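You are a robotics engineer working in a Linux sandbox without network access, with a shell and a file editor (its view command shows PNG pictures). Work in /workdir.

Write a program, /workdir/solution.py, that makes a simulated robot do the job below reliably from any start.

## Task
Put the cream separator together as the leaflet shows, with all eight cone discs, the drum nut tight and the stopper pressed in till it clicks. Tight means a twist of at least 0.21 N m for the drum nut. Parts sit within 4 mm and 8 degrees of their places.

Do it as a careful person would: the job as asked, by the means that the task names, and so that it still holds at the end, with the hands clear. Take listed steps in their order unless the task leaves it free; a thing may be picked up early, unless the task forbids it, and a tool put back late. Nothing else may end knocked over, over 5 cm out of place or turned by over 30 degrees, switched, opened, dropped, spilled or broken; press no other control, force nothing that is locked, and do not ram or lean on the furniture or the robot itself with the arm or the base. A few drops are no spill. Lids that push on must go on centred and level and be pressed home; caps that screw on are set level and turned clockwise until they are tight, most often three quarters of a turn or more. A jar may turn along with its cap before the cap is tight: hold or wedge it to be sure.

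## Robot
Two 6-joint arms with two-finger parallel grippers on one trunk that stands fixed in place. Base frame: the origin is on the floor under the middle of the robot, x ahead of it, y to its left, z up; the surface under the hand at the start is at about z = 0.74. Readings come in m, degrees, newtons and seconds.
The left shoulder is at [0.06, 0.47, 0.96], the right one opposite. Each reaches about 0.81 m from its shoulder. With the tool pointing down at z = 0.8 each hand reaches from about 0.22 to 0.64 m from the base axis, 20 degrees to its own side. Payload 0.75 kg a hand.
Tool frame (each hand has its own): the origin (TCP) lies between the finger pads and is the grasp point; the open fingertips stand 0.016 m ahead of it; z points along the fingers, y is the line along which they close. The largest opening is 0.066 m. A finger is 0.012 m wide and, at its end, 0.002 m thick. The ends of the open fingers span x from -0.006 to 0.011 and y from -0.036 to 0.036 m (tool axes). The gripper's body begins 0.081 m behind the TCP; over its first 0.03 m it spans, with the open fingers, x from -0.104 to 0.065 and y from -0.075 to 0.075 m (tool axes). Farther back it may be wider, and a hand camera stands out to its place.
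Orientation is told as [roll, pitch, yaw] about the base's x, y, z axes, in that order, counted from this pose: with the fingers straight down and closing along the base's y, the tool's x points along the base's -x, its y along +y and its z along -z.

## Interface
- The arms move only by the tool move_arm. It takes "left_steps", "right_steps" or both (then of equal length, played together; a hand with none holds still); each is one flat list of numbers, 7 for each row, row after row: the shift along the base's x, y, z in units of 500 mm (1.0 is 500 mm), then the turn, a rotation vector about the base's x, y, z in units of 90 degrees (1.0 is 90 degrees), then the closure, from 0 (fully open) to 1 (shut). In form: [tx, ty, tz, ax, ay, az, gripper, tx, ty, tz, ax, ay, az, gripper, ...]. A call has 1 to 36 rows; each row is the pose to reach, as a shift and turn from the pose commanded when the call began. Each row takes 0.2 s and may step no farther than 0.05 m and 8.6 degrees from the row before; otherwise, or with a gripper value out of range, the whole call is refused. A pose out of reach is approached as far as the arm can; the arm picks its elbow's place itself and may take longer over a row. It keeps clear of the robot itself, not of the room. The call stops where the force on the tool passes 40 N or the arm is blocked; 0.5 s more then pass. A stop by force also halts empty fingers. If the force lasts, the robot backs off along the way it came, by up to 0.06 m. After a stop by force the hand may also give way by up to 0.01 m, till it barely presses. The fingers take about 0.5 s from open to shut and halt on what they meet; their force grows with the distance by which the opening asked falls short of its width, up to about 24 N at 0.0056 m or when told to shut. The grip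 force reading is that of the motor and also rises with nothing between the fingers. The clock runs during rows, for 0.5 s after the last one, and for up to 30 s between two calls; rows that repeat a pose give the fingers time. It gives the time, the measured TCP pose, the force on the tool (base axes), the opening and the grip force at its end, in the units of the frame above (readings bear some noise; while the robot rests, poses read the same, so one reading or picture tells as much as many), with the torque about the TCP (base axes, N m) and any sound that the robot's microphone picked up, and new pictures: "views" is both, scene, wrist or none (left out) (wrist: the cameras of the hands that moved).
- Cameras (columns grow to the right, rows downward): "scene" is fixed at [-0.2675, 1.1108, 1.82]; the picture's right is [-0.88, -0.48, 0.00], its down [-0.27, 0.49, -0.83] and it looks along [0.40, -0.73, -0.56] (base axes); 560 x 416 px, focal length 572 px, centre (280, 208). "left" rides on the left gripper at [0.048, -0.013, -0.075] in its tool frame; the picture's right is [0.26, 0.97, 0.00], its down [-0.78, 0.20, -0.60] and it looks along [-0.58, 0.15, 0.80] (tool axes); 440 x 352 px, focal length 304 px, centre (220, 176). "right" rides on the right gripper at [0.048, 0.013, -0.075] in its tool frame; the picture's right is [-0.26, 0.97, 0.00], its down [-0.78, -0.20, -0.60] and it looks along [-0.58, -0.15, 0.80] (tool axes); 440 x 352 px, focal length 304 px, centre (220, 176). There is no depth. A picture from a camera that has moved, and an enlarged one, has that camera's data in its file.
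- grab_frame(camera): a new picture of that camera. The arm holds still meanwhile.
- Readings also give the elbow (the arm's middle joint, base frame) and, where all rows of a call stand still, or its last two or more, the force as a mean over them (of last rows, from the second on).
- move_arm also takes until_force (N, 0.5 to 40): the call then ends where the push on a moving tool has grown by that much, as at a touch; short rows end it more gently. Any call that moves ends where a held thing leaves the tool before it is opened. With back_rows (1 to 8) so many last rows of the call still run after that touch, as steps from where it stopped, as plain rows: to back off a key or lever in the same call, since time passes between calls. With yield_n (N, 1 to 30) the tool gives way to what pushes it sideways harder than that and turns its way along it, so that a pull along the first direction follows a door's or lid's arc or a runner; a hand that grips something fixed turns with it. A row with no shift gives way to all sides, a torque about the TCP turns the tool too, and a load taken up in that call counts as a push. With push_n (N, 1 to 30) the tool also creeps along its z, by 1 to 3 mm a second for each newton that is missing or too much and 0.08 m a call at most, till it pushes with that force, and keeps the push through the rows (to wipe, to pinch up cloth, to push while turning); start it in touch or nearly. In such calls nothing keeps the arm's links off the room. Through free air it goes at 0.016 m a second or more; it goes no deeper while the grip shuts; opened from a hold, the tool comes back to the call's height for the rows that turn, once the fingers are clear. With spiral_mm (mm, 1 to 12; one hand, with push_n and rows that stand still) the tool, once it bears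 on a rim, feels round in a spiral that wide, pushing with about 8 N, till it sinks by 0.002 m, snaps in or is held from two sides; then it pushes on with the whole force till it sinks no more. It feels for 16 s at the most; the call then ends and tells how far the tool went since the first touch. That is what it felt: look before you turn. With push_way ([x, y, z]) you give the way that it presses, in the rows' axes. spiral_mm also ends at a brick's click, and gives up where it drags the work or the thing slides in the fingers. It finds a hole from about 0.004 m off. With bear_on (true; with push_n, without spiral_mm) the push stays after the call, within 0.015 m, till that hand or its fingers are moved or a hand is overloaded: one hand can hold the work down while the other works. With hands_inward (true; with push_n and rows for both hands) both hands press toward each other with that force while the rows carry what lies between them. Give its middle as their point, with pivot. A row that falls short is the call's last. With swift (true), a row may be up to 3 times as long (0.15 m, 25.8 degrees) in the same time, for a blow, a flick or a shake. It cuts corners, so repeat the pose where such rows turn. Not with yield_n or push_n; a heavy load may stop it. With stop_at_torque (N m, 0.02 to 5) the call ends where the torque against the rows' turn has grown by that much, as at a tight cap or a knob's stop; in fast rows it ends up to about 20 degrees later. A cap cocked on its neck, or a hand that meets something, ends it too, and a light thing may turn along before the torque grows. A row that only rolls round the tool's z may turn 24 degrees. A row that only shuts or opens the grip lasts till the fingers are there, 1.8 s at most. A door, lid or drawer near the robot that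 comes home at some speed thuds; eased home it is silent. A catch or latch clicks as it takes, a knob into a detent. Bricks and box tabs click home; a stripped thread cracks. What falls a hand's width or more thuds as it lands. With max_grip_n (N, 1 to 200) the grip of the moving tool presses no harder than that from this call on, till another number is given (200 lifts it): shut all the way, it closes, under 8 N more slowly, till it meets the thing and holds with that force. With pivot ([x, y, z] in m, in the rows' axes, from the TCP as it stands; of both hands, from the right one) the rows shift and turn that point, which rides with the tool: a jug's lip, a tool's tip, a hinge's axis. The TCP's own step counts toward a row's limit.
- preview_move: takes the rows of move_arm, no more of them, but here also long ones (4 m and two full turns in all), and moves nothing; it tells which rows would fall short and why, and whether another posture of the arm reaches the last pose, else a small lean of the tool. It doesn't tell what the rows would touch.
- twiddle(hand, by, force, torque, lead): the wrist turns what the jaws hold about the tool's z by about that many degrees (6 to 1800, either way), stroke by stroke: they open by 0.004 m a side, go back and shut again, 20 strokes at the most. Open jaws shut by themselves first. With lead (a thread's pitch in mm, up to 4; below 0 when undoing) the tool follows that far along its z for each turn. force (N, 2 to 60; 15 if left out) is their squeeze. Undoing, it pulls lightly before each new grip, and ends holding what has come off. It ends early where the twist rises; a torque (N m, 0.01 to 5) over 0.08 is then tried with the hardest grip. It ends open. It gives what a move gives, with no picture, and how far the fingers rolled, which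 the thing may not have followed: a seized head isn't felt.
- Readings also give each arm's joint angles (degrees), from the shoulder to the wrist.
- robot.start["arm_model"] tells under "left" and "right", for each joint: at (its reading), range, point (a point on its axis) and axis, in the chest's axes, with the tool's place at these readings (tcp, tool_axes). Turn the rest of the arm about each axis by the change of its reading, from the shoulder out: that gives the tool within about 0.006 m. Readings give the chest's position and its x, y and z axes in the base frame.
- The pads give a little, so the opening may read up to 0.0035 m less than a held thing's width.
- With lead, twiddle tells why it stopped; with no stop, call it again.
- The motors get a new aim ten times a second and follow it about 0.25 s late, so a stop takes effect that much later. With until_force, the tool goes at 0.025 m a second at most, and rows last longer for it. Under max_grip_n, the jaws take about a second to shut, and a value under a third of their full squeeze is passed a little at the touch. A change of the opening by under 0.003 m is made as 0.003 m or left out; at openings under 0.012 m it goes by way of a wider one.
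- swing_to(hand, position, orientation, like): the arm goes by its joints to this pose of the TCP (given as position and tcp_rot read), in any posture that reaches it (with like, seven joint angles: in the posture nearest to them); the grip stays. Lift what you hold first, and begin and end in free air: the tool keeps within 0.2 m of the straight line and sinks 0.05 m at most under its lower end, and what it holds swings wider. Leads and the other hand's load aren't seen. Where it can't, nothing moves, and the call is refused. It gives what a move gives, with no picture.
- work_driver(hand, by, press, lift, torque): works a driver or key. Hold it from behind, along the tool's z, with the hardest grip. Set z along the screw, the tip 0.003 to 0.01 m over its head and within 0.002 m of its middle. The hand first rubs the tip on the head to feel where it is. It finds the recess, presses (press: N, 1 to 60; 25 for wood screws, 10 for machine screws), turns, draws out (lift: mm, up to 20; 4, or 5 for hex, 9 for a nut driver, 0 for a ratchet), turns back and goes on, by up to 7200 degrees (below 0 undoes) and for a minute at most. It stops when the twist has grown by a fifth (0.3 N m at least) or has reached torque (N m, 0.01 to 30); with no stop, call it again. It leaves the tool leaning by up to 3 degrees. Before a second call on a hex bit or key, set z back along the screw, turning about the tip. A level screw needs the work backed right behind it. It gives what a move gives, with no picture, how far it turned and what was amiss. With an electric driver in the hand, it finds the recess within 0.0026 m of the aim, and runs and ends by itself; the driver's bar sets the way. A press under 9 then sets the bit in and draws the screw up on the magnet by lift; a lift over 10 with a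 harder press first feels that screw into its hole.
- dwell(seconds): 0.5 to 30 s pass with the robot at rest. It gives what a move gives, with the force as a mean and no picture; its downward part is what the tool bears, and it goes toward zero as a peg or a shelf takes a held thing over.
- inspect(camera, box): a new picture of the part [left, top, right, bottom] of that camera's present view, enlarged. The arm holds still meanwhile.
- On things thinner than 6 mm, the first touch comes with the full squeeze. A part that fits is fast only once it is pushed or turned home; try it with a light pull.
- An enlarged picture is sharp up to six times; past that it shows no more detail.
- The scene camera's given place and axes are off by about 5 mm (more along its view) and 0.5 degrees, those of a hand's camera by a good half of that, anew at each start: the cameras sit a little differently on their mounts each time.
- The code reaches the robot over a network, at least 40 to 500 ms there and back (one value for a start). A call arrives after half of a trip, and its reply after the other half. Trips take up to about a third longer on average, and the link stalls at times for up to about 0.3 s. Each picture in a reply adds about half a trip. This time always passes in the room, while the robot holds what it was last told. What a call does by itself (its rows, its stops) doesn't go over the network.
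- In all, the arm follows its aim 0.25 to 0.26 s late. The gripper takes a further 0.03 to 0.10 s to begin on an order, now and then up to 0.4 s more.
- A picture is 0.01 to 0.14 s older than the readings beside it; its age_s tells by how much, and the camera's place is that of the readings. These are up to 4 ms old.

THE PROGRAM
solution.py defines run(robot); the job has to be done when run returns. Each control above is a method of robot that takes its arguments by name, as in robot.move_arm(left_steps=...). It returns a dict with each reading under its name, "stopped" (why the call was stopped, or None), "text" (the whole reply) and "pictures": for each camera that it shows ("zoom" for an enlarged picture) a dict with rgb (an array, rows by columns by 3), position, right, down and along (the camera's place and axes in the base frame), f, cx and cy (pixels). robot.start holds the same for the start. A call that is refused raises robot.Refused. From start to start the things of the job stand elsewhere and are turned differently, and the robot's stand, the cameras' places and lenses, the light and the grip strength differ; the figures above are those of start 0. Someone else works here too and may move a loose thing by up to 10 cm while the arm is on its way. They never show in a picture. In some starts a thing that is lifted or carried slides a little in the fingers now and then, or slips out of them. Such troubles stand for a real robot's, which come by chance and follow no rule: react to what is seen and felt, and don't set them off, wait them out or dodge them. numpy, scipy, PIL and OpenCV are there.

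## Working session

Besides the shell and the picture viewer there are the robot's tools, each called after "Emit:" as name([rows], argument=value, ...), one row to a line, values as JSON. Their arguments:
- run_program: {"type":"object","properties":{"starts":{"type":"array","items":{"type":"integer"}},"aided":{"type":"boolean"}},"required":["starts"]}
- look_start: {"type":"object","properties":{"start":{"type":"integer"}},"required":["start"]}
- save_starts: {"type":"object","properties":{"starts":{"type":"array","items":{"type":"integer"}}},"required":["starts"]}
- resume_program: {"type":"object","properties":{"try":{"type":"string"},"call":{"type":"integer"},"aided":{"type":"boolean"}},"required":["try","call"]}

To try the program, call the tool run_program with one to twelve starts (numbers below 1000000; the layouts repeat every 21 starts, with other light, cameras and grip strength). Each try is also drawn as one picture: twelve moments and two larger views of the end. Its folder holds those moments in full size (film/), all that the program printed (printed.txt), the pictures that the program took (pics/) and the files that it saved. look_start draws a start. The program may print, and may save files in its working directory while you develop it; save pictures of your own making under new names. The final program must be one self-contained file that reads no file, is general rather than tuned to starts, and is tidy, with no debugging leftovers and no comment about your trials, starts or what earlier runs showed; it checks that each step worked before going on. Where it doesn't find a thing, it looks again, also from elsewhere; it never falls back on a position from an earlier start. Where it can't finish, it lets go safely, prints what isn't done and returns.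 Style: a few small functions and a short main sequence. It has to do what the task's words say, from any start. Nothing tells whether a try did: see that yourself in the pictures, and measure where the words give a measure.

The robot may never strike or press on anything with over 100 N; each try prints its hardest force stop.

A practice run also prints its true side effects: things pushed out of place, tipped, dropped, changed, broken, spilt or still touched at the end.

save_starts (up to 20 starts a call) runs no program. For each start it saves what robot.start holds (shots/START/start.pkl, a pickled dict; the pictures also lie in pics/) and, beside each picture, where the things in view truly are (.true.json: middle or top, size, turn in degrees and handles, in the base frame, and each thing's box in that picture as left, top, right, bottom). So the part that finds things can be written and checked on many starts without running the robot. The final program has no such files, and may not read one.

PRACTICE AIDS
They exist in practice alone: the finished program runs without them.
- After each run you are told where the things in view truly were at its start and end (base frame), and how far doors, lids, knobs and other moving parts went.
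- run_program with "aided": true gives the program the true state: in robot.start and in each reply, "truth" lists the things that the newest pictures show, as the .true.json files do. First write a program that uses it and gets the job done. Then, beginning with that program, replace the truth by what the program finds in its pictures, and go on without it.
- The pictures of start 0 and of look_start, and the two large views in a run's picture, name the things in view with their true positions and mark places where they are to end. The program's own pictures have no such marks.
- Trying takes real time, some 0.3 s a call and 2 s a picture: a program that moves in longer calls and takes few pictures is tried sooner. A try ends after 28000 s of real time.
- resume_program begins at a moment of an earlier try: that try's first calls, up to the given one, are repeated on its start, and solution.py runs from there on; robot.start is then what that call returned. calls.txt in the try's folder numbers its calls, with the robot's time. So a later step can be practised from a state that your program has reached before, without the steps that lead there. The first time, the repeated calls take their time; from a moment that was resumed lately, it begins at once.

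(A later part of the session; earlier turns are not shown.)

```bash
cd /workdir && ls && wc -l src/*.py && cat src/a_head.py src/b_kin.py src/c_arm.py
```

```text
__pycache__
dev
pics
runs
shots
solution.py
src
start0
   83 src/a_head.py
   44 src/b_kin.py
  218 src/c_arm.py
  209 src/d_parts.py
  255 src/e_vision.py
  119 src/f_plan.py
  244 src/g_bench.py
  150 src/h_plan.py
  236 src/i_work.py
   97 src/j_job.py
 1655 total
"""Puts the cream separator together.

The hand cameras find every part by fitting its outline to the pictures. The same fits calibrate the soft arms.
Each part is then picked, measured in the hand, set in its place and checked there.
"""
import contextlib
import copy
import dataclasses
import functools
import itertools
from dataclasses import dataclass

import cv2
import numpy as np
from scipy.spatial import ConvexHull
from scipy.spatial.transform import Rotation

MM, DEG = 1e-3, np.pi / 180
TABLE = 0.74
X, Y, Z = np.eye(3)


class Trouble(Exception):
    """A step did not work."""


# ---------------------------------------------------------------- geometry

def turn(vector):
    return cv2.Rodrigues(np.asarray(vector, float))[0]


def turn_between(start, end):
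    return cv2.Rodrigues(end[:3, :3] @ start[:3, :3].T)[0].ravel()


def frame(position=(0, 0, 0), rotation=np.eye(3)):
    pose = np.eye(4)
    pose[:3, :3], pose[:3, 3] = rotation, position
    return pose


def nudged(pose, shift, spin=(0, 0, 0)):
    return frame(pose[:3, 3] + shift, turn(spin) @ pose[:3, :3])


def between(start, end, part):
    return nudged(start, part * (end[:3, 3] - start[:3, 3]), part * turn_between(start, end))


def strides(start, end, length, angle):
    """How many steps of at most this length and angle lie between two poses."""
    return max(np.linalg.norm(end[:3, 3] - start[:3, 3]) / length, np.linalg.norm(turn_between(start, end)) / angle)


def apply(pose, points):
    return points @ pose[:3, :3].T + pose[:3, 3]


def inverse(pose):
    return frame(-pose[:3, :3].T @ pose[:3, 3], pose[:3, :3].T)


def unit(vectors):
    return vectors / (np.linalg.norm(vectors, axis=-1, keepdims=True) + 1e-12)


def wrap(angle, period=2 * np.pi):
    return (angle + period / 2) % period - period / 2


def heading(angle):
    return np.array([np.cos(angle), np.sin(angle), 0.0])


def bearing(vector):
    return np.arctan2(vector[1], vector[0])


def pointing(yaw, tilt=0.0, roll=0.0):
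    """Tool axes with the fingers down, leant by tilt towards the direction yaw and by roll to its left."""
    return turn(yaw * Z) @ turn(-tilt * Y) @ turn(roll * X) @ np.diag([-1.0, 1, -1])


# ---------------------------------------------------------------- kinematics

LINKS = np.array([[0, 0, 0], [0.06, 0, 0.3], [0, 0, 0.3], [0, 0, 0], [0, 0, 0], [0, 0, 0.1997]])
AXES = np.array([Z, Y, Y, Z, Y, Z])
LOWEST = np.array([-120, -95, 33, -85, 13, -168]) * DEG
HIGHEST = np.array([120, 68, 170, 85, 119, 168]) * DEG


def chain(joints, shoulder):
    """Each joint's axis and place, and the tool's pose."""
    place, rotation, axes, places = shoulder, np.eye(3), [], []
    for angle, axis, link in zip(joints, AXES, LINKS):
        axes.append(rotation @ axis)
        places.append(place)
        rotation = rotation @ turn(angle * axis)
        place = place + rotation @ link
    return np.array(axes), np.array(places), frame(place, rotation)


def solve(pose, shoulder):
    """Joint angles for a tool pose, elbow up. Beyond the reach the elbow comes out straight."""
    upper, fore, crook = np.linalg.norm(LINKS[1]), LINKS[2, 2], np.arctan2(LINKS[1, 0], LINKS[1, 2])
    wrist = pose[:3, 3] - pose[:3, 2] * LINKS[5, 2] - shoulder
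    elbow = np.arccos(np.clip((wrist @ wrist - upper ** 2 - fore ** 2) / (2 * upper * fore), -1, 1))
    lean = np.arctan2(np.hypot(*wrist[:2]), wrist[2]) - np.arctan2(fore * np.sin(elbow), upper + fore * np.cos(elbow))
    hand = (turn(bearing(wrist) * Z) @ turn((lean + elbow) * Y)).T @ pose[:3, :3]
    return np.array([bearing(wrist), lean - crook, elbow + crook, np.arctan2(hand[1, 2], hand[0, 2]),
                     np.arccos(np.clip(hand[2, 2], -1, 1)), np.arctan2(hand[2, 1], -hand[2, 0])])


def within_limits(joints):
    return bool(np.all((joints > LOWEST) & (joints < HIGHEST)))


def gravity_torques(axes, places, tool):
    masses = ((0.8, places[1] + 0.7 * (places[2] - places[1]), 2), (0.7, places[2] + 0.6 * (places[3] - places[2]), 3),
              (0.9, places[3] + 0.08 * tool[:3, 2], 6))
    torques = np.zeros(6)
    for mass, centre, borne_by in masses:
        lever = centre - places
        torques[:borne_by] += (9.81 * mass * (axes[:, 1] * lever[:, 0] - axes[:, 0] * lever[:, 1]))[:borne_by]
    return torques


# ---------------------------------------------------------------- estimation

class Filter:
    """One Gaussian over the errors of both arms and the poses of all things."""

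    def __init__(self):
        self.mean, self.cov = np.zeros(0), np.zeros((0, 0))

    def add(self, spread):
        slots = np.arange(len(self.mean), len(self.mean) + len(spread))
        self.mean, self.cov = np.pad(self.mean, (0, len(spread))), np.pad(self.cov, (0, len(spread)))
        self.forget(slots, spread)
        return slots

    def forget(self, slots, spread, keep=0.0):
        self.mean[slots] *= keep
        self.cov[slots] *= keep
        self.cov[:, slots] *= keep
        self.cov[slots, slots] += (1 - keep ** 2) * np.square(spread)

    def update(self, jacobian, prior, change, posterior):
        gain = np.linalg.solve(prior, jacobian @ self.cov).T
        self.mean += gain @ change
        self.cov -= gain @ (prior - posterior) @ gain.T
        self.cov = (self.cov + self.cov.T) / 2


# ---------------------------------------------------------------- arms

FULL_GAP, REACH = 0.066, 0.585
FRICTION = np.array([0.17, 0.2, 0.5, 0.17, 0.1, 0.37]) * DEG
STICTION, SOFTNESS = 0.3 * DEG, np.array([0, 0.15, 0.16, 0.35, 0.35, 0]) * DEG
DRIFT = np.array([0.06, 0.06, 0.08, 0.15, 0.15, 0.15]) * DEG


class Arm:
    """One arm: its calibration, and moves that allow for the friction in its joints."""

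    def __init__(self, robot, name, belief):
        self.robot, self.name, self.belief = robot, name, belief
        self.side = 1 if name == "right" else -1
        self.shoulder = np.array([0.06, -0.47 * self.side, 0.96])
        self.zero = belief.add(np.array([1, 1, 1, 2, 2, 4]) * DEG)
        self.sag = belief.add(np.array([0, 0.05, 0.1, 0.3, 0.3, 0]) * DEG)
        self.drift = belief.add(DRIFT)
        self.foot = belief.add(np.full(3, 1.5 * MM))
        self.mount = belief.add([3 * MM] * 3 + [0.3 * DEG] * 3)
        self.visited = np.zeros(6)
        self.read(robot.start)
        self.lens = inverse(chain(self.joints, self.shoulder)[2]) @ camera_pose(robot.start["pictures"][name])
        self.slack, self.closure = np.zeros(6), 0.0
        self.aim = self.command(self.joints)

    def read(self, reply):
        roll, pitch, yaw = np.radians(reply[self.name + "_tcp_rot"])
        self.joints = solve(frame(reply[self.name + "_position"], pointing(yaw, -pitch, roll)), self.shoulder)
        self.gap, self.reply = reply[self.name + "_finger_gap"], reply
        self.visit(self.joints)

    def visit(self, joints):
        """The part of the joints' error that depends on posture fades with the way from where it was seen."""
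        self.belief.forget(self.drift, DRIFT, keep=np.exp(-np.abs(joints - self.visited).sum() / 1.5))
        self.visited = joints

    def error(self, joints):
        mean = self.belief.mean
        return mean[self.zero] + mean[self.drift] + mean[self.sag] * gravity_torques(*chain(joints, self.shoulder))

    def tool(self, joints=None):
        """The tool's true pose at these joint readings."""
        joints = self.joints if joints is None else joints
        return chain(joints + self.error(joints), self.shoulder + self.belief.mean[self.foot])[2]

    def camera_in_tool(self):
        mount = self.belief.mean[self.mount]
        return nudged(self.lens, mount[:3], mount[3:])

    def joints_for(self, pose):
        joints = solve(pose, self.shoulder + self.belief.mean[self.foot])
        return joints - self.error(joints - self.belief.mean[self.zero])

    def jacobian(self, point, slots, joints=None):
        """How a frame that rides with the tool at this point moves with the state; slots hold its own error."""
        joints = self.joints if joints is None else joints
        axes, places, tool = chain(joints + self.error(joints), self.shoulder + self.belief.mean[self.foot])
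        by_joint = np.hstack([np.cross(axes, point - places), axes]).T
        result = np.zeros((6, len(self.belief.mean)))
        result[:, self.zero] = result[:, self.drift] = by_joint
        result[:, self.sag] = by_joint * gravity_torques(*chain(joints, self.shoulder))
        result[:3, self.foot] = np.eye(3)
        result[:, slots] = np.kron(np.eye(2), tool[:3, :3])
        return result

    def friction(self, joints):
        band = FRICTION.copy()
        band[1] += 0.07 * DEG * abs(gravity_torques(*chain(joints, self.shoulder))[1])
        return band

    def command(self, joints, lead=0.0):
        """The pose to ask for, so that the soft joints come to these readings and have a lead to spare."""
        return chain(joints + lead + self.slack - SOFTNESS * gravity_torques(*chain(joints, self.shoulder)), self.shoulder)[2]

    def lead(self):
        """By how much each joint is asked to go further than it is."""
        return solve(self.aim, self.shoulder) - solve(self.command(self.joints), self.shoulder)

    def send(self, aims, **options):
        """Runs through commanded poses, and tells whether it got to the last."""
        aims = [between(start, end, part) for start, end in zip([self.aim, *aims], aims)
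                for part in np.linspace(0, 1, int(strides(start, end, 46 * MM, 8 * DEG)) + 2)[1:]]
        if len(aims) > 36:
            return self.send(aims[:24], **options) and self.send(aims[24:], **options)
        rows = [[*(aim[:3, 3] - self.aim[:3, 3]) / 0.5, *turn_between(self.aim, aim) / (90 * DEG), self.closure]
                for aim in aims]
        try:
            self.read(self.robot.move_arm(**{self.name + "_steps": np.ravel(rows).tolist()}, **options))
        except self.robot.Refused as refusal:
            raise Trouble(f"a move was refused: {refusal}") from None
        stop, short = self.reply["stopped"], "out of reach" in self.reply["text"]
        self.aim = self.command(self.joints) if stop or short else aims[-1]
        if stop and "torque" not in stop:
            raise Trouble(f"the {self.name} arm stopped: {stop}")
        return not (stop or short)

    def stay(self, rows=1, **options):
        self.send([self.aim] * rows, **options)

    def play(self, path, touching=False, **options):
        """Runs through joint readings, aiming ahead of each by the friction, and tells whether it got through.

        Where the aim lies further ahead than friction explains, that is taken for sag, or in touch for a push.
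        """
        for first in range(0, len(path), 36):
            furthest, band, travel, aims = self.joints, self.friction(path[-1]), np.zeros(6), []
            lead = np.clip(self.lead(), -band - STICTION, band + STICTION)
            self.slack += 0 if touching else self.lead() - lead
            for goal in path[first:first + 36]:
                step = goal - furthest
                moving = (step * lead > 0) | (np.abs(step) > 0.3 * band)
                ahead = 0.8 * band if touching else np.maximum(np.sign(step) * lead, 0.8 * band)
                lead = np.where(moving, np.sign(step) * ahead, lead)
                travel = np.where(moving, np.where(step * travel > 0, travel, 0) + step, travel)
                furthest = np.where(moving, goal, furthest)
                aims.append(self.command(goal, lead))
            if not self.send(aims, **options):
                return False
            made = np.abs(travel) - np.sign(travel) * (goal - self.joints)
            slid = (made > np.maximum(0.6 * np.abs(travel), 2.5 * STICTION)) & (not touching)
            self.slack += slid * (self.lead() - np.sign(travel) * band)
        return True

    def ease(self):
        """Stops pushing on what the tool touches."""
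        self.play([self.joints], touching=True)

    def straight(self, pose, step=10 * MM, **options):
        """Moves the tool along a straight line."""
        start = self.tool()
        parts = easing(strides(start, pose, step, 5 * DEG))
        self.play([self.joints_for(between(start, pose, part)) for part in parts], **options)

    def rise(self, level):
        """Lifts the tool to a level, drawing it in towards the end where the reach asks for it."""
        start = self.tool()[2, 3]
        parts = easing(max(level - start, 0) / (12 * MM))
        self.play([self.raised(self.joints, start + part * (level - start)) for part in parts])

    def raised(self, joints, level):
        pose = self.tool(joints)
        pose[2, 3] = max(pose[2, 3], level)
        wrist = pose[:3, 3] - pose[:3, 2] * LINKS[5, 2] - self.shoulder
        pose[:2, 3] -= wrist[:2] * max(0, 1 - np.sqrt(max(REACH ** 2 - wrist[2] ** 2, 0.04)) / np.hypot(*wrist[:2]))
        return self.joints_for(pose)

    def settle(self, pose, point=(0, 0, 0), across=0.7 * MM, upward=1.5 * MM, tries=5):
        """Brings a point of the tool's frame to where the pose has it, moving only the joints that pay."""
        scale = 1 / np.array([across, across, upward, 1.2 * DEG, 1.2 * DEG, 2.5 * DEG])
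        for _ in range(tries):
            tool, band, lead = self.tool(), self.friction(self.joints), self.lead()
            here = apply(tool, np.array(point))
            error = scale * np.concatenate([apply(pose, np.array(point)) - here, turn_between(tool, pose)])
            slopes = scale[:, None] * self.jacobian(here, self.mount)[:, self.zero]
            if error @ error < 1.5:
                return
            best, least = None, error @ error
            for chosen in itertools.product((0, 1), repeat=6):
                step = np.linalg.lstsq(slopes * chosen, error, rcond=None)[0] * chosen
                slack = np.clip(band - np.sign(step) * lead, 0, None)
                scatter = np.linalg.norm(slopes, axis=0) * (0.04 * DEG + 0.15 * slack) * chosen
                cost = np.sum((error - slopes @ step) ** 2) + scatter @ scatter
                if cost < least:
                    best, least = step, cost
            if best is None:
                return
            self.play([self.joints + best * min(1, 6 * DEG / np.abs(best).max())])

    def grip(self, gap, **options):
        self.closure = float(np.clip(1 - gap / FULL_GAP, 0, 1))
        self.stay(2, **options)

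    def sweep(self, start, goal, step=28 * MM):
        """Rows that ease from one set of joint readings to another."""
        probes = [chain(start + (goal - start) * part, self.shoulder)[2] for part in np.linspace(0, 1, 7)]
        rows = max(strides(a, b, step, 6 * DEG) for a, b in zip(probes, probes[1:]))
        return [start + (goal - start) * part for part in easing(6 * rows)]


def easing(rows):
    """Parts of a way, no longer than one in so many, with a gentle start and end."""
    speeds = np.concatenate([[0.5], np.ones(int(rows)), [0.5, 0.15]])
    return np.cumsum(speeds) / speeds.sum()


def camera_pose(picture):
    left, _, right = np.linalg.svd(np.column_stack([picture["right"], picture["down"], picture["along"]]))
    return frame(picture["position"], left @ right)
```

```bash
cd /workdir && cat src/d_parts.py src/e_vision.py
```

```text
# ---------------------------------------------------------------- the parts

@dataclass(eq=False)
class Kind:
    """A turned part. Lengths are in mm from the middle of its foot."""
    profile: list       # (radius, height) from the foot over the top inwards
    rims: list = ()     # the corners of the profile that show best from above
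    paint: tuple = ()   # a place (radius, height) and the range of hue, saturation and brightness there
    grip: tuple = ()    # where the pads go (radius, height), how far over their tips, and the width there
    rest: float = 0     # height of the foot over the table where it is kept
    stand: str = None   # what it is kept on
    rods: list = ()     # straight edges and pipes: (start, end, radius)

    def __post_init__(self):
        self.profile, self.grip, self.rest = np.array(self.profile) * MM, np.array(self.grip) * MM, self.rest * MM
        self.shell = np.vstack([self.profile[1::-1] - [MM, 0], self.profile])
        self.rods = [(np.array(a) * MM, np.array(b) * MM, radius * MM) for a, b, radius in self.rods]
        self.radius, self.height = self.profile.max(axis=0)
        slopes = unit(np.diff(self.profile, axis=0))
        sharp = np.concatenate([[True], (slopes[1:] * slopes[:-1]).sum(axis=1) < 0.87, [True]])
        self.corners = self.profile[sharp & (self.profile[:, 0] > MM)]
        self.skin = np.vstack([circle(radius, height, int(900 * radius) + 3)
                               for a, b in zip(self.profile, self.profile[1:])
                               for radius, height in np.linspace(a, b, int(np.linalg.norm(b - a) / (9 * MM)) + 2)]
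                              + [dotted(a, b, 24)[0] + radius * side for a, b, radius in self.rods for side in (Y, Z, -Y)])


TIP, PAD = 15.5 * MM, 3.5 * MM


def pinch(kind):
    """Where the pads hold a part, in the tool's frame."""
    return np.array([PAD, 0, TIP - kind.grip[2]])


def circle(radius, height, count):
    angles = np.arange(count) * 2 * np.pi / count
    return np.column_stack([radius * np.cos(angles), radius * np.sin(angles), np.full(count, height)])


def dotted(start, end, most=12):
    count = int(np.clip(np.linalg.norm(end - start) / (3 * MM), 1, most))
    return start + np.outer((np.arange(count) + 0.5) / count, end - start), np.tile((end - start) / count, (count, 1))


def line(points, radius=0):
    return [(a, b, radius) for a, b in zip(points, points[1:])]


def oblong(length, width, height):
    return line([(x * length / 2, y * width / 2, height) for x, y in ((1, 1), (-1, 1), (-1, -1), (1, -1), (1, 1))])


RED, ORANGE = ((-20, 18), (0.5, 1), (0.1, 1)), ((15, 42), (0.5, 1), (0.4, 1))
YELLOW, BLUE = ((36, 64), (0.45, 1), (0.2, 1)), ((-160, -115), (0.35, 1), (0.1, 1))
PALE, BLACK = ((-180, 180), (0, 0.3), (0.3, 1)), ((-180, 180), (0, 1), (0, 0.35))
CRANK = line([(50, 0, 78), (85, 0, 78)], 12.6) + line([(83, 0, 19), (135, 0, 19)], 8.3)

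KINDS = {
    "housing": Kind([(58, 12), (47, 21), (47, 86), (57, 100), (57, 114), (48, 114), (48, 124), (45.7, 124),
                     (45.7, 105), (18.2, 105), (18.2, 110), (0, 110)], [4, 6, 7], (52, 114, RED),
                    rods=oblong(139, 159, 9) + CRANK),
    "bowl": Kind([(54, 0), (54, 10), (77.3, 30), (84, 45), (87.3, 60), (89.6, 78), (92, 86.3), (87.4, 88.5), (85, 60),
                  (81, 44), (73, 30), (60, 20), (40, 14), (11.5, 12), (11.5, 29.7), (8, 29.7)], [6, 7],
                 (89.5, 88.3, PALE), grip=(88, 76, 12, 4)),
    "skim milk spout": Kind([(54, 0), (54, 72), (49.7, 72), (49.7, 79), (46.6, 79), (46.6, 69), (51, 69), (51, 60.5),
                             (24.7, 69.2), (24.7, 66.2)], [1, 4, 8], (51, 72, PALE), grip=(50.3, 71, 6, 7.5),
                            rods=line([(56, 0, 59.4), (100, 0, 52), (122, 0, 34)], 7)),
    "cream spout": Kind([(54, 0), (54, 25.7), (49.7, 25.7), (49.7, 32.7), (46.6, 32.7), (46.6, 22.8), (51, 22.8), (51, 11),
                         (20.8, 19.7), (20.8, 16.7)], [1, 4, 8], (51, 25.7, YELLOW), grip=(50.3, 24.5, 6, 7.5),
                        rods=line([(56, 0, 17.2), (85, 0, 15.2), (103, 0, 9.2)], 7)),
    "float chamber": Kind([(54, 0), (54, 33.8), (49.7, 33.8), (49.7, 40.6), (46.6, 40.6), (46.6, 30.8), (51, 30.8),
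                           (51, 12.1), (33.3, 12.1), (33.3, 17.5), (31.1, 17.5), (31.1, 12.1), (2.5, 12.1)], [1, 4, 9],
                          (20, 12.1, PALE), grip=(50.3, 32, 8, 7.5)),
    "drum base": Kind([(39, 0), (39, 19), (36.6, 19), (36.6, 8), (17.7, 8), (10.1, 21), (6.9, 21), (6.9, 94), (5.9, 95),
                       (4.7, 95), (4.7, 60)], [1, 2, 4, 9], (26, 8, PALE), grip=(0, 75, 12, 13.8)),
    "drum hood": Kind([(34.5, 0), (34.5, 37.1), (18.8, 56), (18.8, 75), (7.7, 75), (7.7, 72)], [1, 3, 4],
                      (13, 75, PALE), grip=(0, 67, 8, 37.6)),
    "cone disc": Kind([(29, 0), (29, 1.6), (15, 17.5), (11.5, 17.5), (11.5, 16)], [1, 3], (22, 9.6, PALE),
                      grip=(0, 0.8, 6, 58), rest=22, stand="peg"),
    "disc carrier": Kind([(29, 0), (29, 1.6), (15, 17.5), (9.9, 17.5), (9.9, 57), (8.9, 58), (7.4, 58), (7.4, 30)],
                         [1, 4, 6], (22, 9.6, PALE), grip=(0, 44, 12, 19.8)),
    "necked disc": Kind([(29, 0), (29, 1.6), (14, 17.4), (14, 37.8), (11.5, 37.8), (11.5, 17)], [1, 3, 4],
                        (22, 9, BLUE), grip=(0, 30, 8, 28)),
    "sealing ring": Kind([(35, 0), (35, 4), (31, 4), (31, 0)], [1, 2], (33, 4, RED), grip=(33, 2, 3, 4),
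                         rest=12, stand="bar"),
    "float": Kind([(27, 0), (27, 17), (0, 18)], [1], (15, 18, ORANGE), grip=(0, 13, 5, 54)),
    "stopper": Kind([(5.9, 0), (5.9, 83), (11.7, 83), (11.7, 100), (0, 100)], [3], (5, 100, BLACK),
                    grip=(0, 91, 8, 23.4), rest=4.7, stand="block"),
    "drum nut": Kind([(15.6, 0), (15.6, 11.4), (7, 11.4), (7, 0)], [1, 2], (11, 11.4, YELLOW), grip=(0, 8, 4.5, 31.2)),
    "peg": Kind([(13.6, 12), (13.6, 38), (9.4, 38), (9.4, 42.4), (0, 42.4)], [1]),
    "block": Kind([(34, 0), (34, 34), (6.5, 34)]),
    "bar": Kind([(1, 11), (1, 12)], rods=oblong(90, 24, 12)),
}


def hidden(points, eye, profile):
    """Which points a turned surface hides from the eye."""
    ray, length = unit(eye - points), np.linalg.norm(eye - points, axis=1, keepdims=True)
    (radius, height), (widening, rise) = profile[:-1].T, np.diff(profile, axis=0).T
    rise = np.where(np.abs(rise) < 1e-6, 1e-6, rise)
    wall, slope = radius + widening / rise * (points[:, 2:] - height), widening / rise * ray[:, 2:]
    a = (ray[:, :2] ** 2).sum(axis=1, keepdims=True) - slope ** 2 + 1e-12
    b = (points[:, :2] * ray[:, :2]).sum(axis=1, keepdims=True) - wall * slope
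    root = b * b - a * ((points[:, :2] ** 2).sum(axis=1, keepdims=True) - wall ** 2)
    hit = np.zeros(len(points), bool)
    for sign in (1, -1):
        way = (sign * np.sqrt(np.abs(root)) - b) / a
        part = (points[:, 2:] + way * ray[:, 2:] - height) / rise
        hit |= ((root > 0) & (way > 0.6 * MM) & (way < length) & (part >= 0) & (part <= 1)).any(axis=1)
    return hit


def turned_edges(kind, eye):
    """Points on the rims and the silhouette, each with the step along its edge."""
    edges = []
    for radius, height in kind.corners:
        points = circle(radius, height, int(250 * np.sqrt(radius) * np.clip(0.22 / np.linalg.norm(eye - height * Z), 1, 1.7)))
        edges.append((points, np.cross(Z, points) * 2 * np.pi / len(points)))
    for (r0, z0), (r1, z1) in zip(kind.profile, kind.profile[1:]):
        cosine = (r0 + (r1 - r0) * (eye[2] - z0) / (z1 - z0)) / np.hypot(*eye[:2]) if abs(z1 - z0) > 3 * MM else 1
        for sign in (1, -1) if abs(cosine) < 0.95 else ():
            side = heading(bearing(eye) + sign * np.arccos(cosine))
            edges.append(dotted(r0 * side + z0 * Z, r1 * side + z1 * Z))
    return edges


def rod_edges(rods, eye):
    edges = []
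    for start, end, radius in rods:
        side = radius * unit(np.cross(end - start, eye - start))
        edges += [dotted(start + sign * side, end + sign * side) for sign in ((1, -1) if radius else (1,))]
    return edges


class Thing:
    """A part and what is known of its pose, which is told in the tool's frame while an arm holds it."""

    def __init__(self, name, pose, belief):
        self.name, self.kind, self.belief = name, KINDS.get(name), belief
        self.slots, self.base, self.holder, self.stand = belief.add(np.zeros(6)), pose, None, None
        self.rods, self.missed = [], False

    def suppose(self, pose, shift, spin=(0.2, 0.2, 5), holder=None):
        """Starts afresh from a guess that may be off by shift (mm) and spin (degrees)."""
        self.base, self.holder = pose, holder
        self.belief.forget(self.slots, np.concatenate([np.multiply(shift, MM), np.multiply(spin, DEG)]))

    def play(self, shift, spin):
        """The changes of its pose, one in each column, if it shifts (mm) and spins (degrees) where it is held."""
        changes = np.diag(np.concatenate([np.multiply(shift, MM), np.multiply(spin, DEG)]))
        if self.holder:
            changes[:3] += np.cross(changes[3:].T, self.local()[:3, 3] - pinch(self.kind)).T
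        return changes

    def doubt(self, shift, spin=(0, 0, 0)):
        """Allows for its having moved by shift (mm) and spin (degrees)."""
        changes = self.play(shift, spin)
        self.belief.cov[np.ix_(self.slots, self.slots)] += changes @ changes.T

    def local(self):
        change = self.belief.mean[self.slots]
        return nudged(self.base, change[:3], change[3:])

    def pose(self):
        return self.holder.tool() @ self.local() if self.holder else self.local()

    def place(self):
        return self.pose()[:3, 3]

    def yaw(self):
        return bearing(self.pose()[:3, 0])

    def level(self):
        """The height of its foot over the table."""
        return self.place()[2] - TABLE

    def lean(self):
        return np.arccos(min(self.pose()[2, 2], 1))

    def highest(self):
        """The level of the highest point of its foot."""
        return self.level() + self.kind.profile[0, 0] * np.sin(self.lean())

    def stance(self):
        """Its pose, but for its turn about its own axis."""
        return frame(self.place(), turn(self.lean() * unit(np.cross(Z, self.pose()[:3, 2]))))

    def jacobian(self):
        if self.holder:
            return self.holder.jacobian(self.place(), self.slots)
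        return np.eye(len(self.belief.mean))[self.slots]

    def skin(self):
        return apply(self.pose(), self.kind.skin)

    def edges(self, eye):
        return (turned_edges(self.kind, eye) if self.kind else []) + rod_edges(self.rods, eye)

    def hides(self, points, eye):
        back = inverse(self.pose())
        points, eye = apply(back, points), apply(back, eye)
        ray, middle = unit(eye - points), self.kind.height / 2 * Z
        near = np.linalg.norm(np.cross(middle - points, ray), axis=1) < np.hypot(self.kind.radius, middle[2])
        if near.any():
            near[near] = hidden(points[near], eye, self.kind.shell)
        return near


# ---------------------------------------------------------------- seeing

NEARBY = np.array([[0, 0], [1.5, 0], [-1.5, 0], [0, 1.5], [0, -1.5]])


def finger_section(gap, side, height):
    """The corners of a finger's cross-section at this height over its tip, in the tool's frame."""
    inner, outer = gap / 2, gap / 2 + 2.5 * MM + 0.425 * height
    return np.array([[x, side * y, 15.5 * MM - height] for y in (inner, outer)
                     for x in (8.4 * MM + 0.205 * height, -1.3 * MM - 0.356 * height)])


def solid(corners):
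    """A convex body: its corners and the planes that bound it."""
    return corners, np.unique(ConvexHull(corners).equations.round(6), axis=0)


@functools.cache
def fingers(gap):
    return [solid(np.vstack([finger_section(gap, side, height * MM) for height in span]))
            for span in ((0, 12), (12, 50, 72), (72, 92)) for side in (1, -1)]


def blocked(points, eye, planes, margin=1.3 * MM):
    """Which points a convex body hides from the eye."""
    slope = (points - eye) @ planes[:, :3].T + 1e-12
    way = (margin - planes[:, 3] - planes[:, :3] @ eye) / slope
    return np.where(slope < 0, way, 0).max(axis=1, initial=0) < np.where(slope > 0, way, 1).min(axis=1, initial=1)


def finger_rods(gap, side):
    near, far = np.array([8.43, side * 2.49, 15.5]), np.array([-1.26, side * 0.13, 15.5])
    up_near, up_far, across = np.array([0.205, side * 0.425, -1]), np.array([-0.356, side * 0.097, -1]), 9.69 * X
    lines = ((near + 1.5 * up_near, near + 22 * up_near), (far + 0.15 * across, far + 0.85 * across),
             (far + 2 * up_far, far + 30 * up_far))
    return [(a * MM + side * gap / 2 * Y, b * MM + side * gap / 2 * Y, 0) for a, b in lines]


def sample(image, pixels):
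    pixels = pixels.astype(np.float32).reshape(len(pixels), -1, 2)
    return cv2.remap(image, pixels[..., 0], pixels[..., 1], cv2.INTER_LINEAR, borderMode=cv2.BORDER_REPLICATE)


def edge_field(image):
    """Edge direction as the doubled angle, of a length that nears 1 on clear edges."""
    dx, dy = cv2.Sobel(image, -1, 1, 0, scale=1 / 8), cv2.Sobel(image, -1, 0, 1, scale=1 / 8)
    field = np.dstack([(dx * dx - dy * dy).sum(axis=2), 2 * (dx * dy).sum(axis=2)])
    return field / (np.linalg.norm(field, axis=2, keepdims=True) + 40)


class View:
    """A hand camera's picture, with the arm's readings."""

    def __init__(self, arm, picture):
        self.arm, self.joints, self.rgb = arm, arm.joints, picture["rgb"]
        self.focal, self.centre = picture["f"], np.array([picture["cx"], picture["cy"]]) - 0.5
        self.image = cv2.GaussianBlur(16 * np.sqrt(self.rgb.astype(np.float32)), (0, 0), 0.7)
        self.field = edge_field(self.image)
        self.fingers, self.free = fingers(round(arm.gap, 3))[:4], np.zeros(self.rgb.shape[:2], np.uint8)
        self.free[3:-3, 3:-3] = 1
        for corners, _ in self.fingers:
            hull = cv2.convexHull(self.project(corners, arm.camera_in_tool()).astype(np.int32))
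            cv2.fillConvexPoly(self.free, hull, 0)
            cv2.polylines(self.free, [hull], True, 0, int(self.focal / 30))

    def camera(self):
        return self.arm.tool(self.joints) @ self.arm.camera_in_tool()

    def project(self, points, camera):
        seen = apply(inverse(camera), points)
        return self.centre + self.focal * seen[:, :2] / np.maximum(seen[:, 2:], 1e-3)

    def jacobian(self, point):
        """How a frame that rides with the camera at this point moves with the state."""
        result = self.arm.jacobian(point, self.arm.mount, self.joints)
        lever = point - self.camera()[:3, 3]
        result[:3, self.arm.mount] += np.cross(result[3:, self.arm.mount].T, lever).T
        return result

    def faces(self, thing):
        """Whether any of a thing can be in the picture."""
        camera = self.camera()
        points = apply(inverse(camera) @ thing.pose(), thing.kind.skin[::7])
        return np.any(np.all(self.focal * np.abs(points[:, :2]) < points[:, 2:] * self.centre, axis=1))

    def shows(self, points, others):
        camera = self.camera()
        shown = np.all(np.abs(self.project(points, camera) - self.centre) < self.centre - 3, axis=1)
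        in_tool = apply(inverse(self.arm.tool(self.joints)), points)
        for _, planes in self.fingers:
            shown &= ~blocked(in_tool, self.arm.camera_in_tool()[:3, 3], planes)
        for other in others:
            if other and other.kind and shown.any():
                shown[shown] = ~other.hides(points[shown], camera[:3, 3])
        return shown

    def outline(self, thing, others, edges=None):
        """The visible points of a thing's edges and their steps, in the room's frame."""
        pose = thing.pose()
        edges = (edges or thing.edges)(apply(inverse(pose), self.camera()[:3, 3]))
        points, steps = (np.vstack(column) for column in zip(*edges))
        points, steps = apply(pose, points), steps @ pose[:3, :3].T
        shown = self.shows(points, {thing, *others})
        return points[shown], steps[shown]

    def normals(self, points, steps, camera):
        """Pixels, the edges' normals there, and the length in pixels that each point stands for."""
        pixels = self.project(points, camera)
        along = (self.project(points + 0.01 * steps, camera) - pixels) * 100
        return pixels, unit(along)[:, ::-1] * [1, -1], np.linalg.norm(along, axis=1)

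    def agreement(self, pixels, normals, field=None):
        """How well the picture's edges run along these, for each point and each of its places."""
        field = sample(self.field if field is None else field, pixels)
        return field[..., 0] * (normals[:, :1] ** 2 - normals[:, 1:] ** 2) + field[..., 1] * 2 * normals.prod(1)[:, None]

    def nearest_edges(self, pixels, normals, reach):
        """Signed distance along each normal to the likeliest edge, and whether there is one."""
        offsets = np.arange(-reach - 1, reach + 1.01, 0.5)
        line = pixels[:, None] + offsets[:, None] * normals[:, None]
        aside = 1.2 * normals[:, None, ::-1] * [1, -1]
        colours = sum(sample(self.image, line + sign * aside) for sign in (-1, 0, 1)) / 3
        slope, offsets = np.linalg.norm(colours[:, 2:] - colours[:, :-2], axis=2), offsets[2:-2]
        before, here, after = slope[:, :-2], slope[:, 1:-1], slope[:, 2:]
        merit = ((here >= after) & (here > before)) * np.minimum(here, 25) * np.exp(-1.4 * (offsets / reach) ** 2)
        best = np.arange(len(pixels)), merit.argmax(axis=1)
        between = 0.25 * (before - after)[best] / np.minimum((before - 2 * here + after)[best], -1e-6)
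        return offsets[best[1]] + between.clip(-0.5, 0.5), (here[best] > 5) & (merit[best] > 0)

    def painted(self, thing, others):
        """The share of a thing's sample places that have its colour."""
        radius, height, ranges = thing.kind.paint
        points = apply(thing.pose(), circle(radius * MM, (height + 0.2) * MM, 24))
        points = points[self.shows(points, {thing, *others})]
        if not len(points):
            return 0.5
        colours = sample(self.rgb, self.project(points, self.camera())).astype(np.float32) / 255
        colours = cv2.cvtColor(colours, cv2.COLOR_RGB2HSV)[:, 0]
        colours[:, 0] = wrap(colours[:, 0], 360)
        low, high = np.transpose(ranges)
        return np.all((colours >= low) & (colours <= high), axis=1).mean()


class Fit:
    """A thing's outline drawn onto the edges of a view. Its support tells how much of the outline found an edge."""

    def __init__(self, view, thing, others):
        view.arm.visit(view.joints)
        self.view, self.thing, self.camera, self.origin = view, thing, view.camera(), thing.place()
        self.points, self.steps = view.outline(thing, others)
        self.support, self.size, self.surprise, self.change = 0.0, 0.0, 0.0, np.zeros(6)
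        if len(self.points) < 16:
            return
        self.jacobian = thing.jacobian() - view.jacobian(self.origin)
        sight = self.points.mean(axis=0) - self.camera[:3, 3]
        noise = np.diag([(0.1 * MM) ** 2 + 0.0006 ** 2 * (sight @ sight)] * 3 + [(0.3 * DEG) ** 2] * 3)
        noise[:3, :3] += np.outer(sight, sight) * 0.003 ** 2
        self.prior = self.jacobian @ thing.belief.cov @ self.jacobian.T + noise
        self.size = np.minimum(view.normals(self.points, self.steps, self.camera)[2], 4).sum()
        self.slide()
        for reach in (5, 3, 3, 2, 2):
            pixels, normals, weights, slopes = self.linearised()
            gaps, found = view.nearest_edges(pixels, normals, reach)
            self.improve(slopes, gaps, weights * found / (1 + (gaps / (0.3 * reach)) ** 2) ** 2, 0.3 * reach)
        self.support = np.average(view.agreement(pixels, normals)[:, 0] * found / (1 + gaps ** 4), weights=weights)
        self.surprise = self.change @ np.linalg.solve(self.prior, self.change)

    def linearised(self):
        spin = turn(self.change[3:])
        levers = (self.points - self.origin) @ spin.T
        points = self.origin + self.change[:3] + levers
        pixels, normals, lengths = self.view.normals(points, self.steps @ spin.T, self.camera)
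        seen = apply(inverse(self.camera), points)
        slopes = np.column_stack([normals, -(normals * seen[:, :2]).sum(axis=1) / seen[:, 2]])
        slopes = self.view.focal / seen[:, 2:] * slopes @ self.camera[:3, :3].T
        return pixels, normals, np.minimum(lengths / 4, 1), np.hstack([slopes, np.cross(levers, slopes)])

    def slide(self):
        """Shifts the outline as a whole to where it agrees best with the picture."""
        pixels, normals, weights, slopes = self.linearised()
        doubt = np.sqrt(np.einsum("ij,jk,ik->i", slopes, self.prior, slopes).max())
        reach = np.clip(3 * doubt, 3, 45)
        shifts = np.array(list(itertools.product(np.linspace(-reach, reach, 2 * int(reach / 1.3) + 1), repeat=2)))
        merit = weights @ self.view.agreement(pixels[:, None] + shifts, normals)
        merit *= 1 - 0.15 * (shifts ** 2).sum(axis=1) / reach ** 2
        self.improve(slopes, normals @ shifts[merit.argmax()], weights, 1.5)

    def improve(self, slopes, gaps, weights, scatter):
        weighted, firmness = slopes.T * weights / scatter ** 2, np.linalg.inv(self.prior)
        self.posterior = np.linalg.inv(weighted @ slopes + firmness)
        self.change = self.change + self.posterior @ (weighted @ gaps - firmness @ self.change)

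    def clarity(self):
        return self.support * self.size / (self.size + 100)

    def good(self, least=0.4):
        return self.support > least and self.surprise < 40

    def accept(self):
        self.thing.belief.update(self.jacobian, self.prior, self.change, self.posterior)


SCATTER = np.random.default_rng(0).standard_normal((3000, 6)) * np.linspace(0, 1.5, 3000)[:, None] ** 0.5


def seek(view, thing, others, shift, spin, count=10):
    """Moves a thing to the pose that a view bears out best, among those about so far off (mm and degrees)."""
    def merit(index):
        thing.base = nudged(base, changes[index, :3], changes[index, 3:])
        fit = Fit(view, thing, others)
        thing.base = nudged(thing.base, axes.T @ fit.change[:3], axes.T @ fit.change[3:])
        fit = Fit(view, thing, others)
        likeness = fit.clarity() * (0.5 + 0.5 * view.painted(thing, others))
        return likeness * (1 - 0.004 * SCATTER[index] @ SCATTER[index]), index, thing.base

    base, changes, camera = thing.base, SCATTER @ thing.play(shift, spin).T, view.camera()
    axes = thing.holder.tool()[:3, :3] if thing.holder else np.eye(3)
    points, steps = (column[::2] for column in view.outline(thing, others))
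    if len(points) < 8:
        return
    _, normals, lengths = view.normals(points, steps, camera)
    spins = Rotation.from_rotvec(changes[:, 3:] @ axes.T).as_matrix()
    moved = thing.place() + changes[:, :3] @ axes.T + np.einsum("kij,nj->nki", spins, points - thing.place())
    pixels = view.project(moved.reshape(-1, 3), camera).reshape(len(points), -1, 2)
    scores = np.minimum(lengths, 4) @ view.agreement(pixels, normals, cv2.GaussianBlur(view.field, (0, 0), 2))
    chosen = [0]
    for index in np.argsort(-scores)[:200]:
        if len(chosen) < count and np.abs(pixels[:, chosen] - pixels[:, [index]]).mean(axis=(0, 2)).min() > 2:
            chosen.append(index)
    thing.base = max(map(merit, chosen))[2]


@functools.cache
def peaks(view, kind, foot, count=20, cell=2 * MM):
    """Places on the table where the picture shows this kind's rims, each with its score."""
    camera = view.camera()
    size = 400
    corner = camera[:2, 3] + 0.25 * camera[:2, 2] - size * cell / 2
    score = np.zeros((size, size), np.float32)
    for radius, height in kind.profile[kind.rims]:
        plane = camera[:3, :3].T @ np.column_stack([cell * X, cell * Y, [*corner, foot + height] - camera[:3, 3]])
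        lens = np.array([[view.focal, 0, view.centre[0]], [0, view.focal, view.centre[1]], Z]) @ plane
        image, free = (cv2.warpPerspective(layer, lens, (size, size), flags=cv2.INTER_LINEAR | cv2.WARP_INVERSE_MAP)
                       for layer in (view.image, view.free))
        field = edge_field(image) * free[..., None]
        span = int(radius / cell) + 2
        dy, dx = np.mgrid[-span:span + 1, -span:span + 1]
        ring, angle = np.clip(1.2 - np.abs(np.hypot(dx, dy) - radius / cell), 0, 1), 2 * np.arctan2(dy, dx)
        for layer, wave in ((field[..., 0], np.cos(angle)), (field[..., 1], np.sin(angle))):
            score += cv2.filter2D(layer, -1, ring * wave / ring.sum() / len(kind.rims))
    rows, columns = np.nonzero((score == cv2.dilate(score, np.ones((9, 9)))) & (score > 0.15))
    best = np.argsort(-score[rows, columns])[:count]
    return [(score[rows[i], columns[i]], np.array([*corner + cell * np.array([columns[i], rows[i]]), foot])) for i in best]
```

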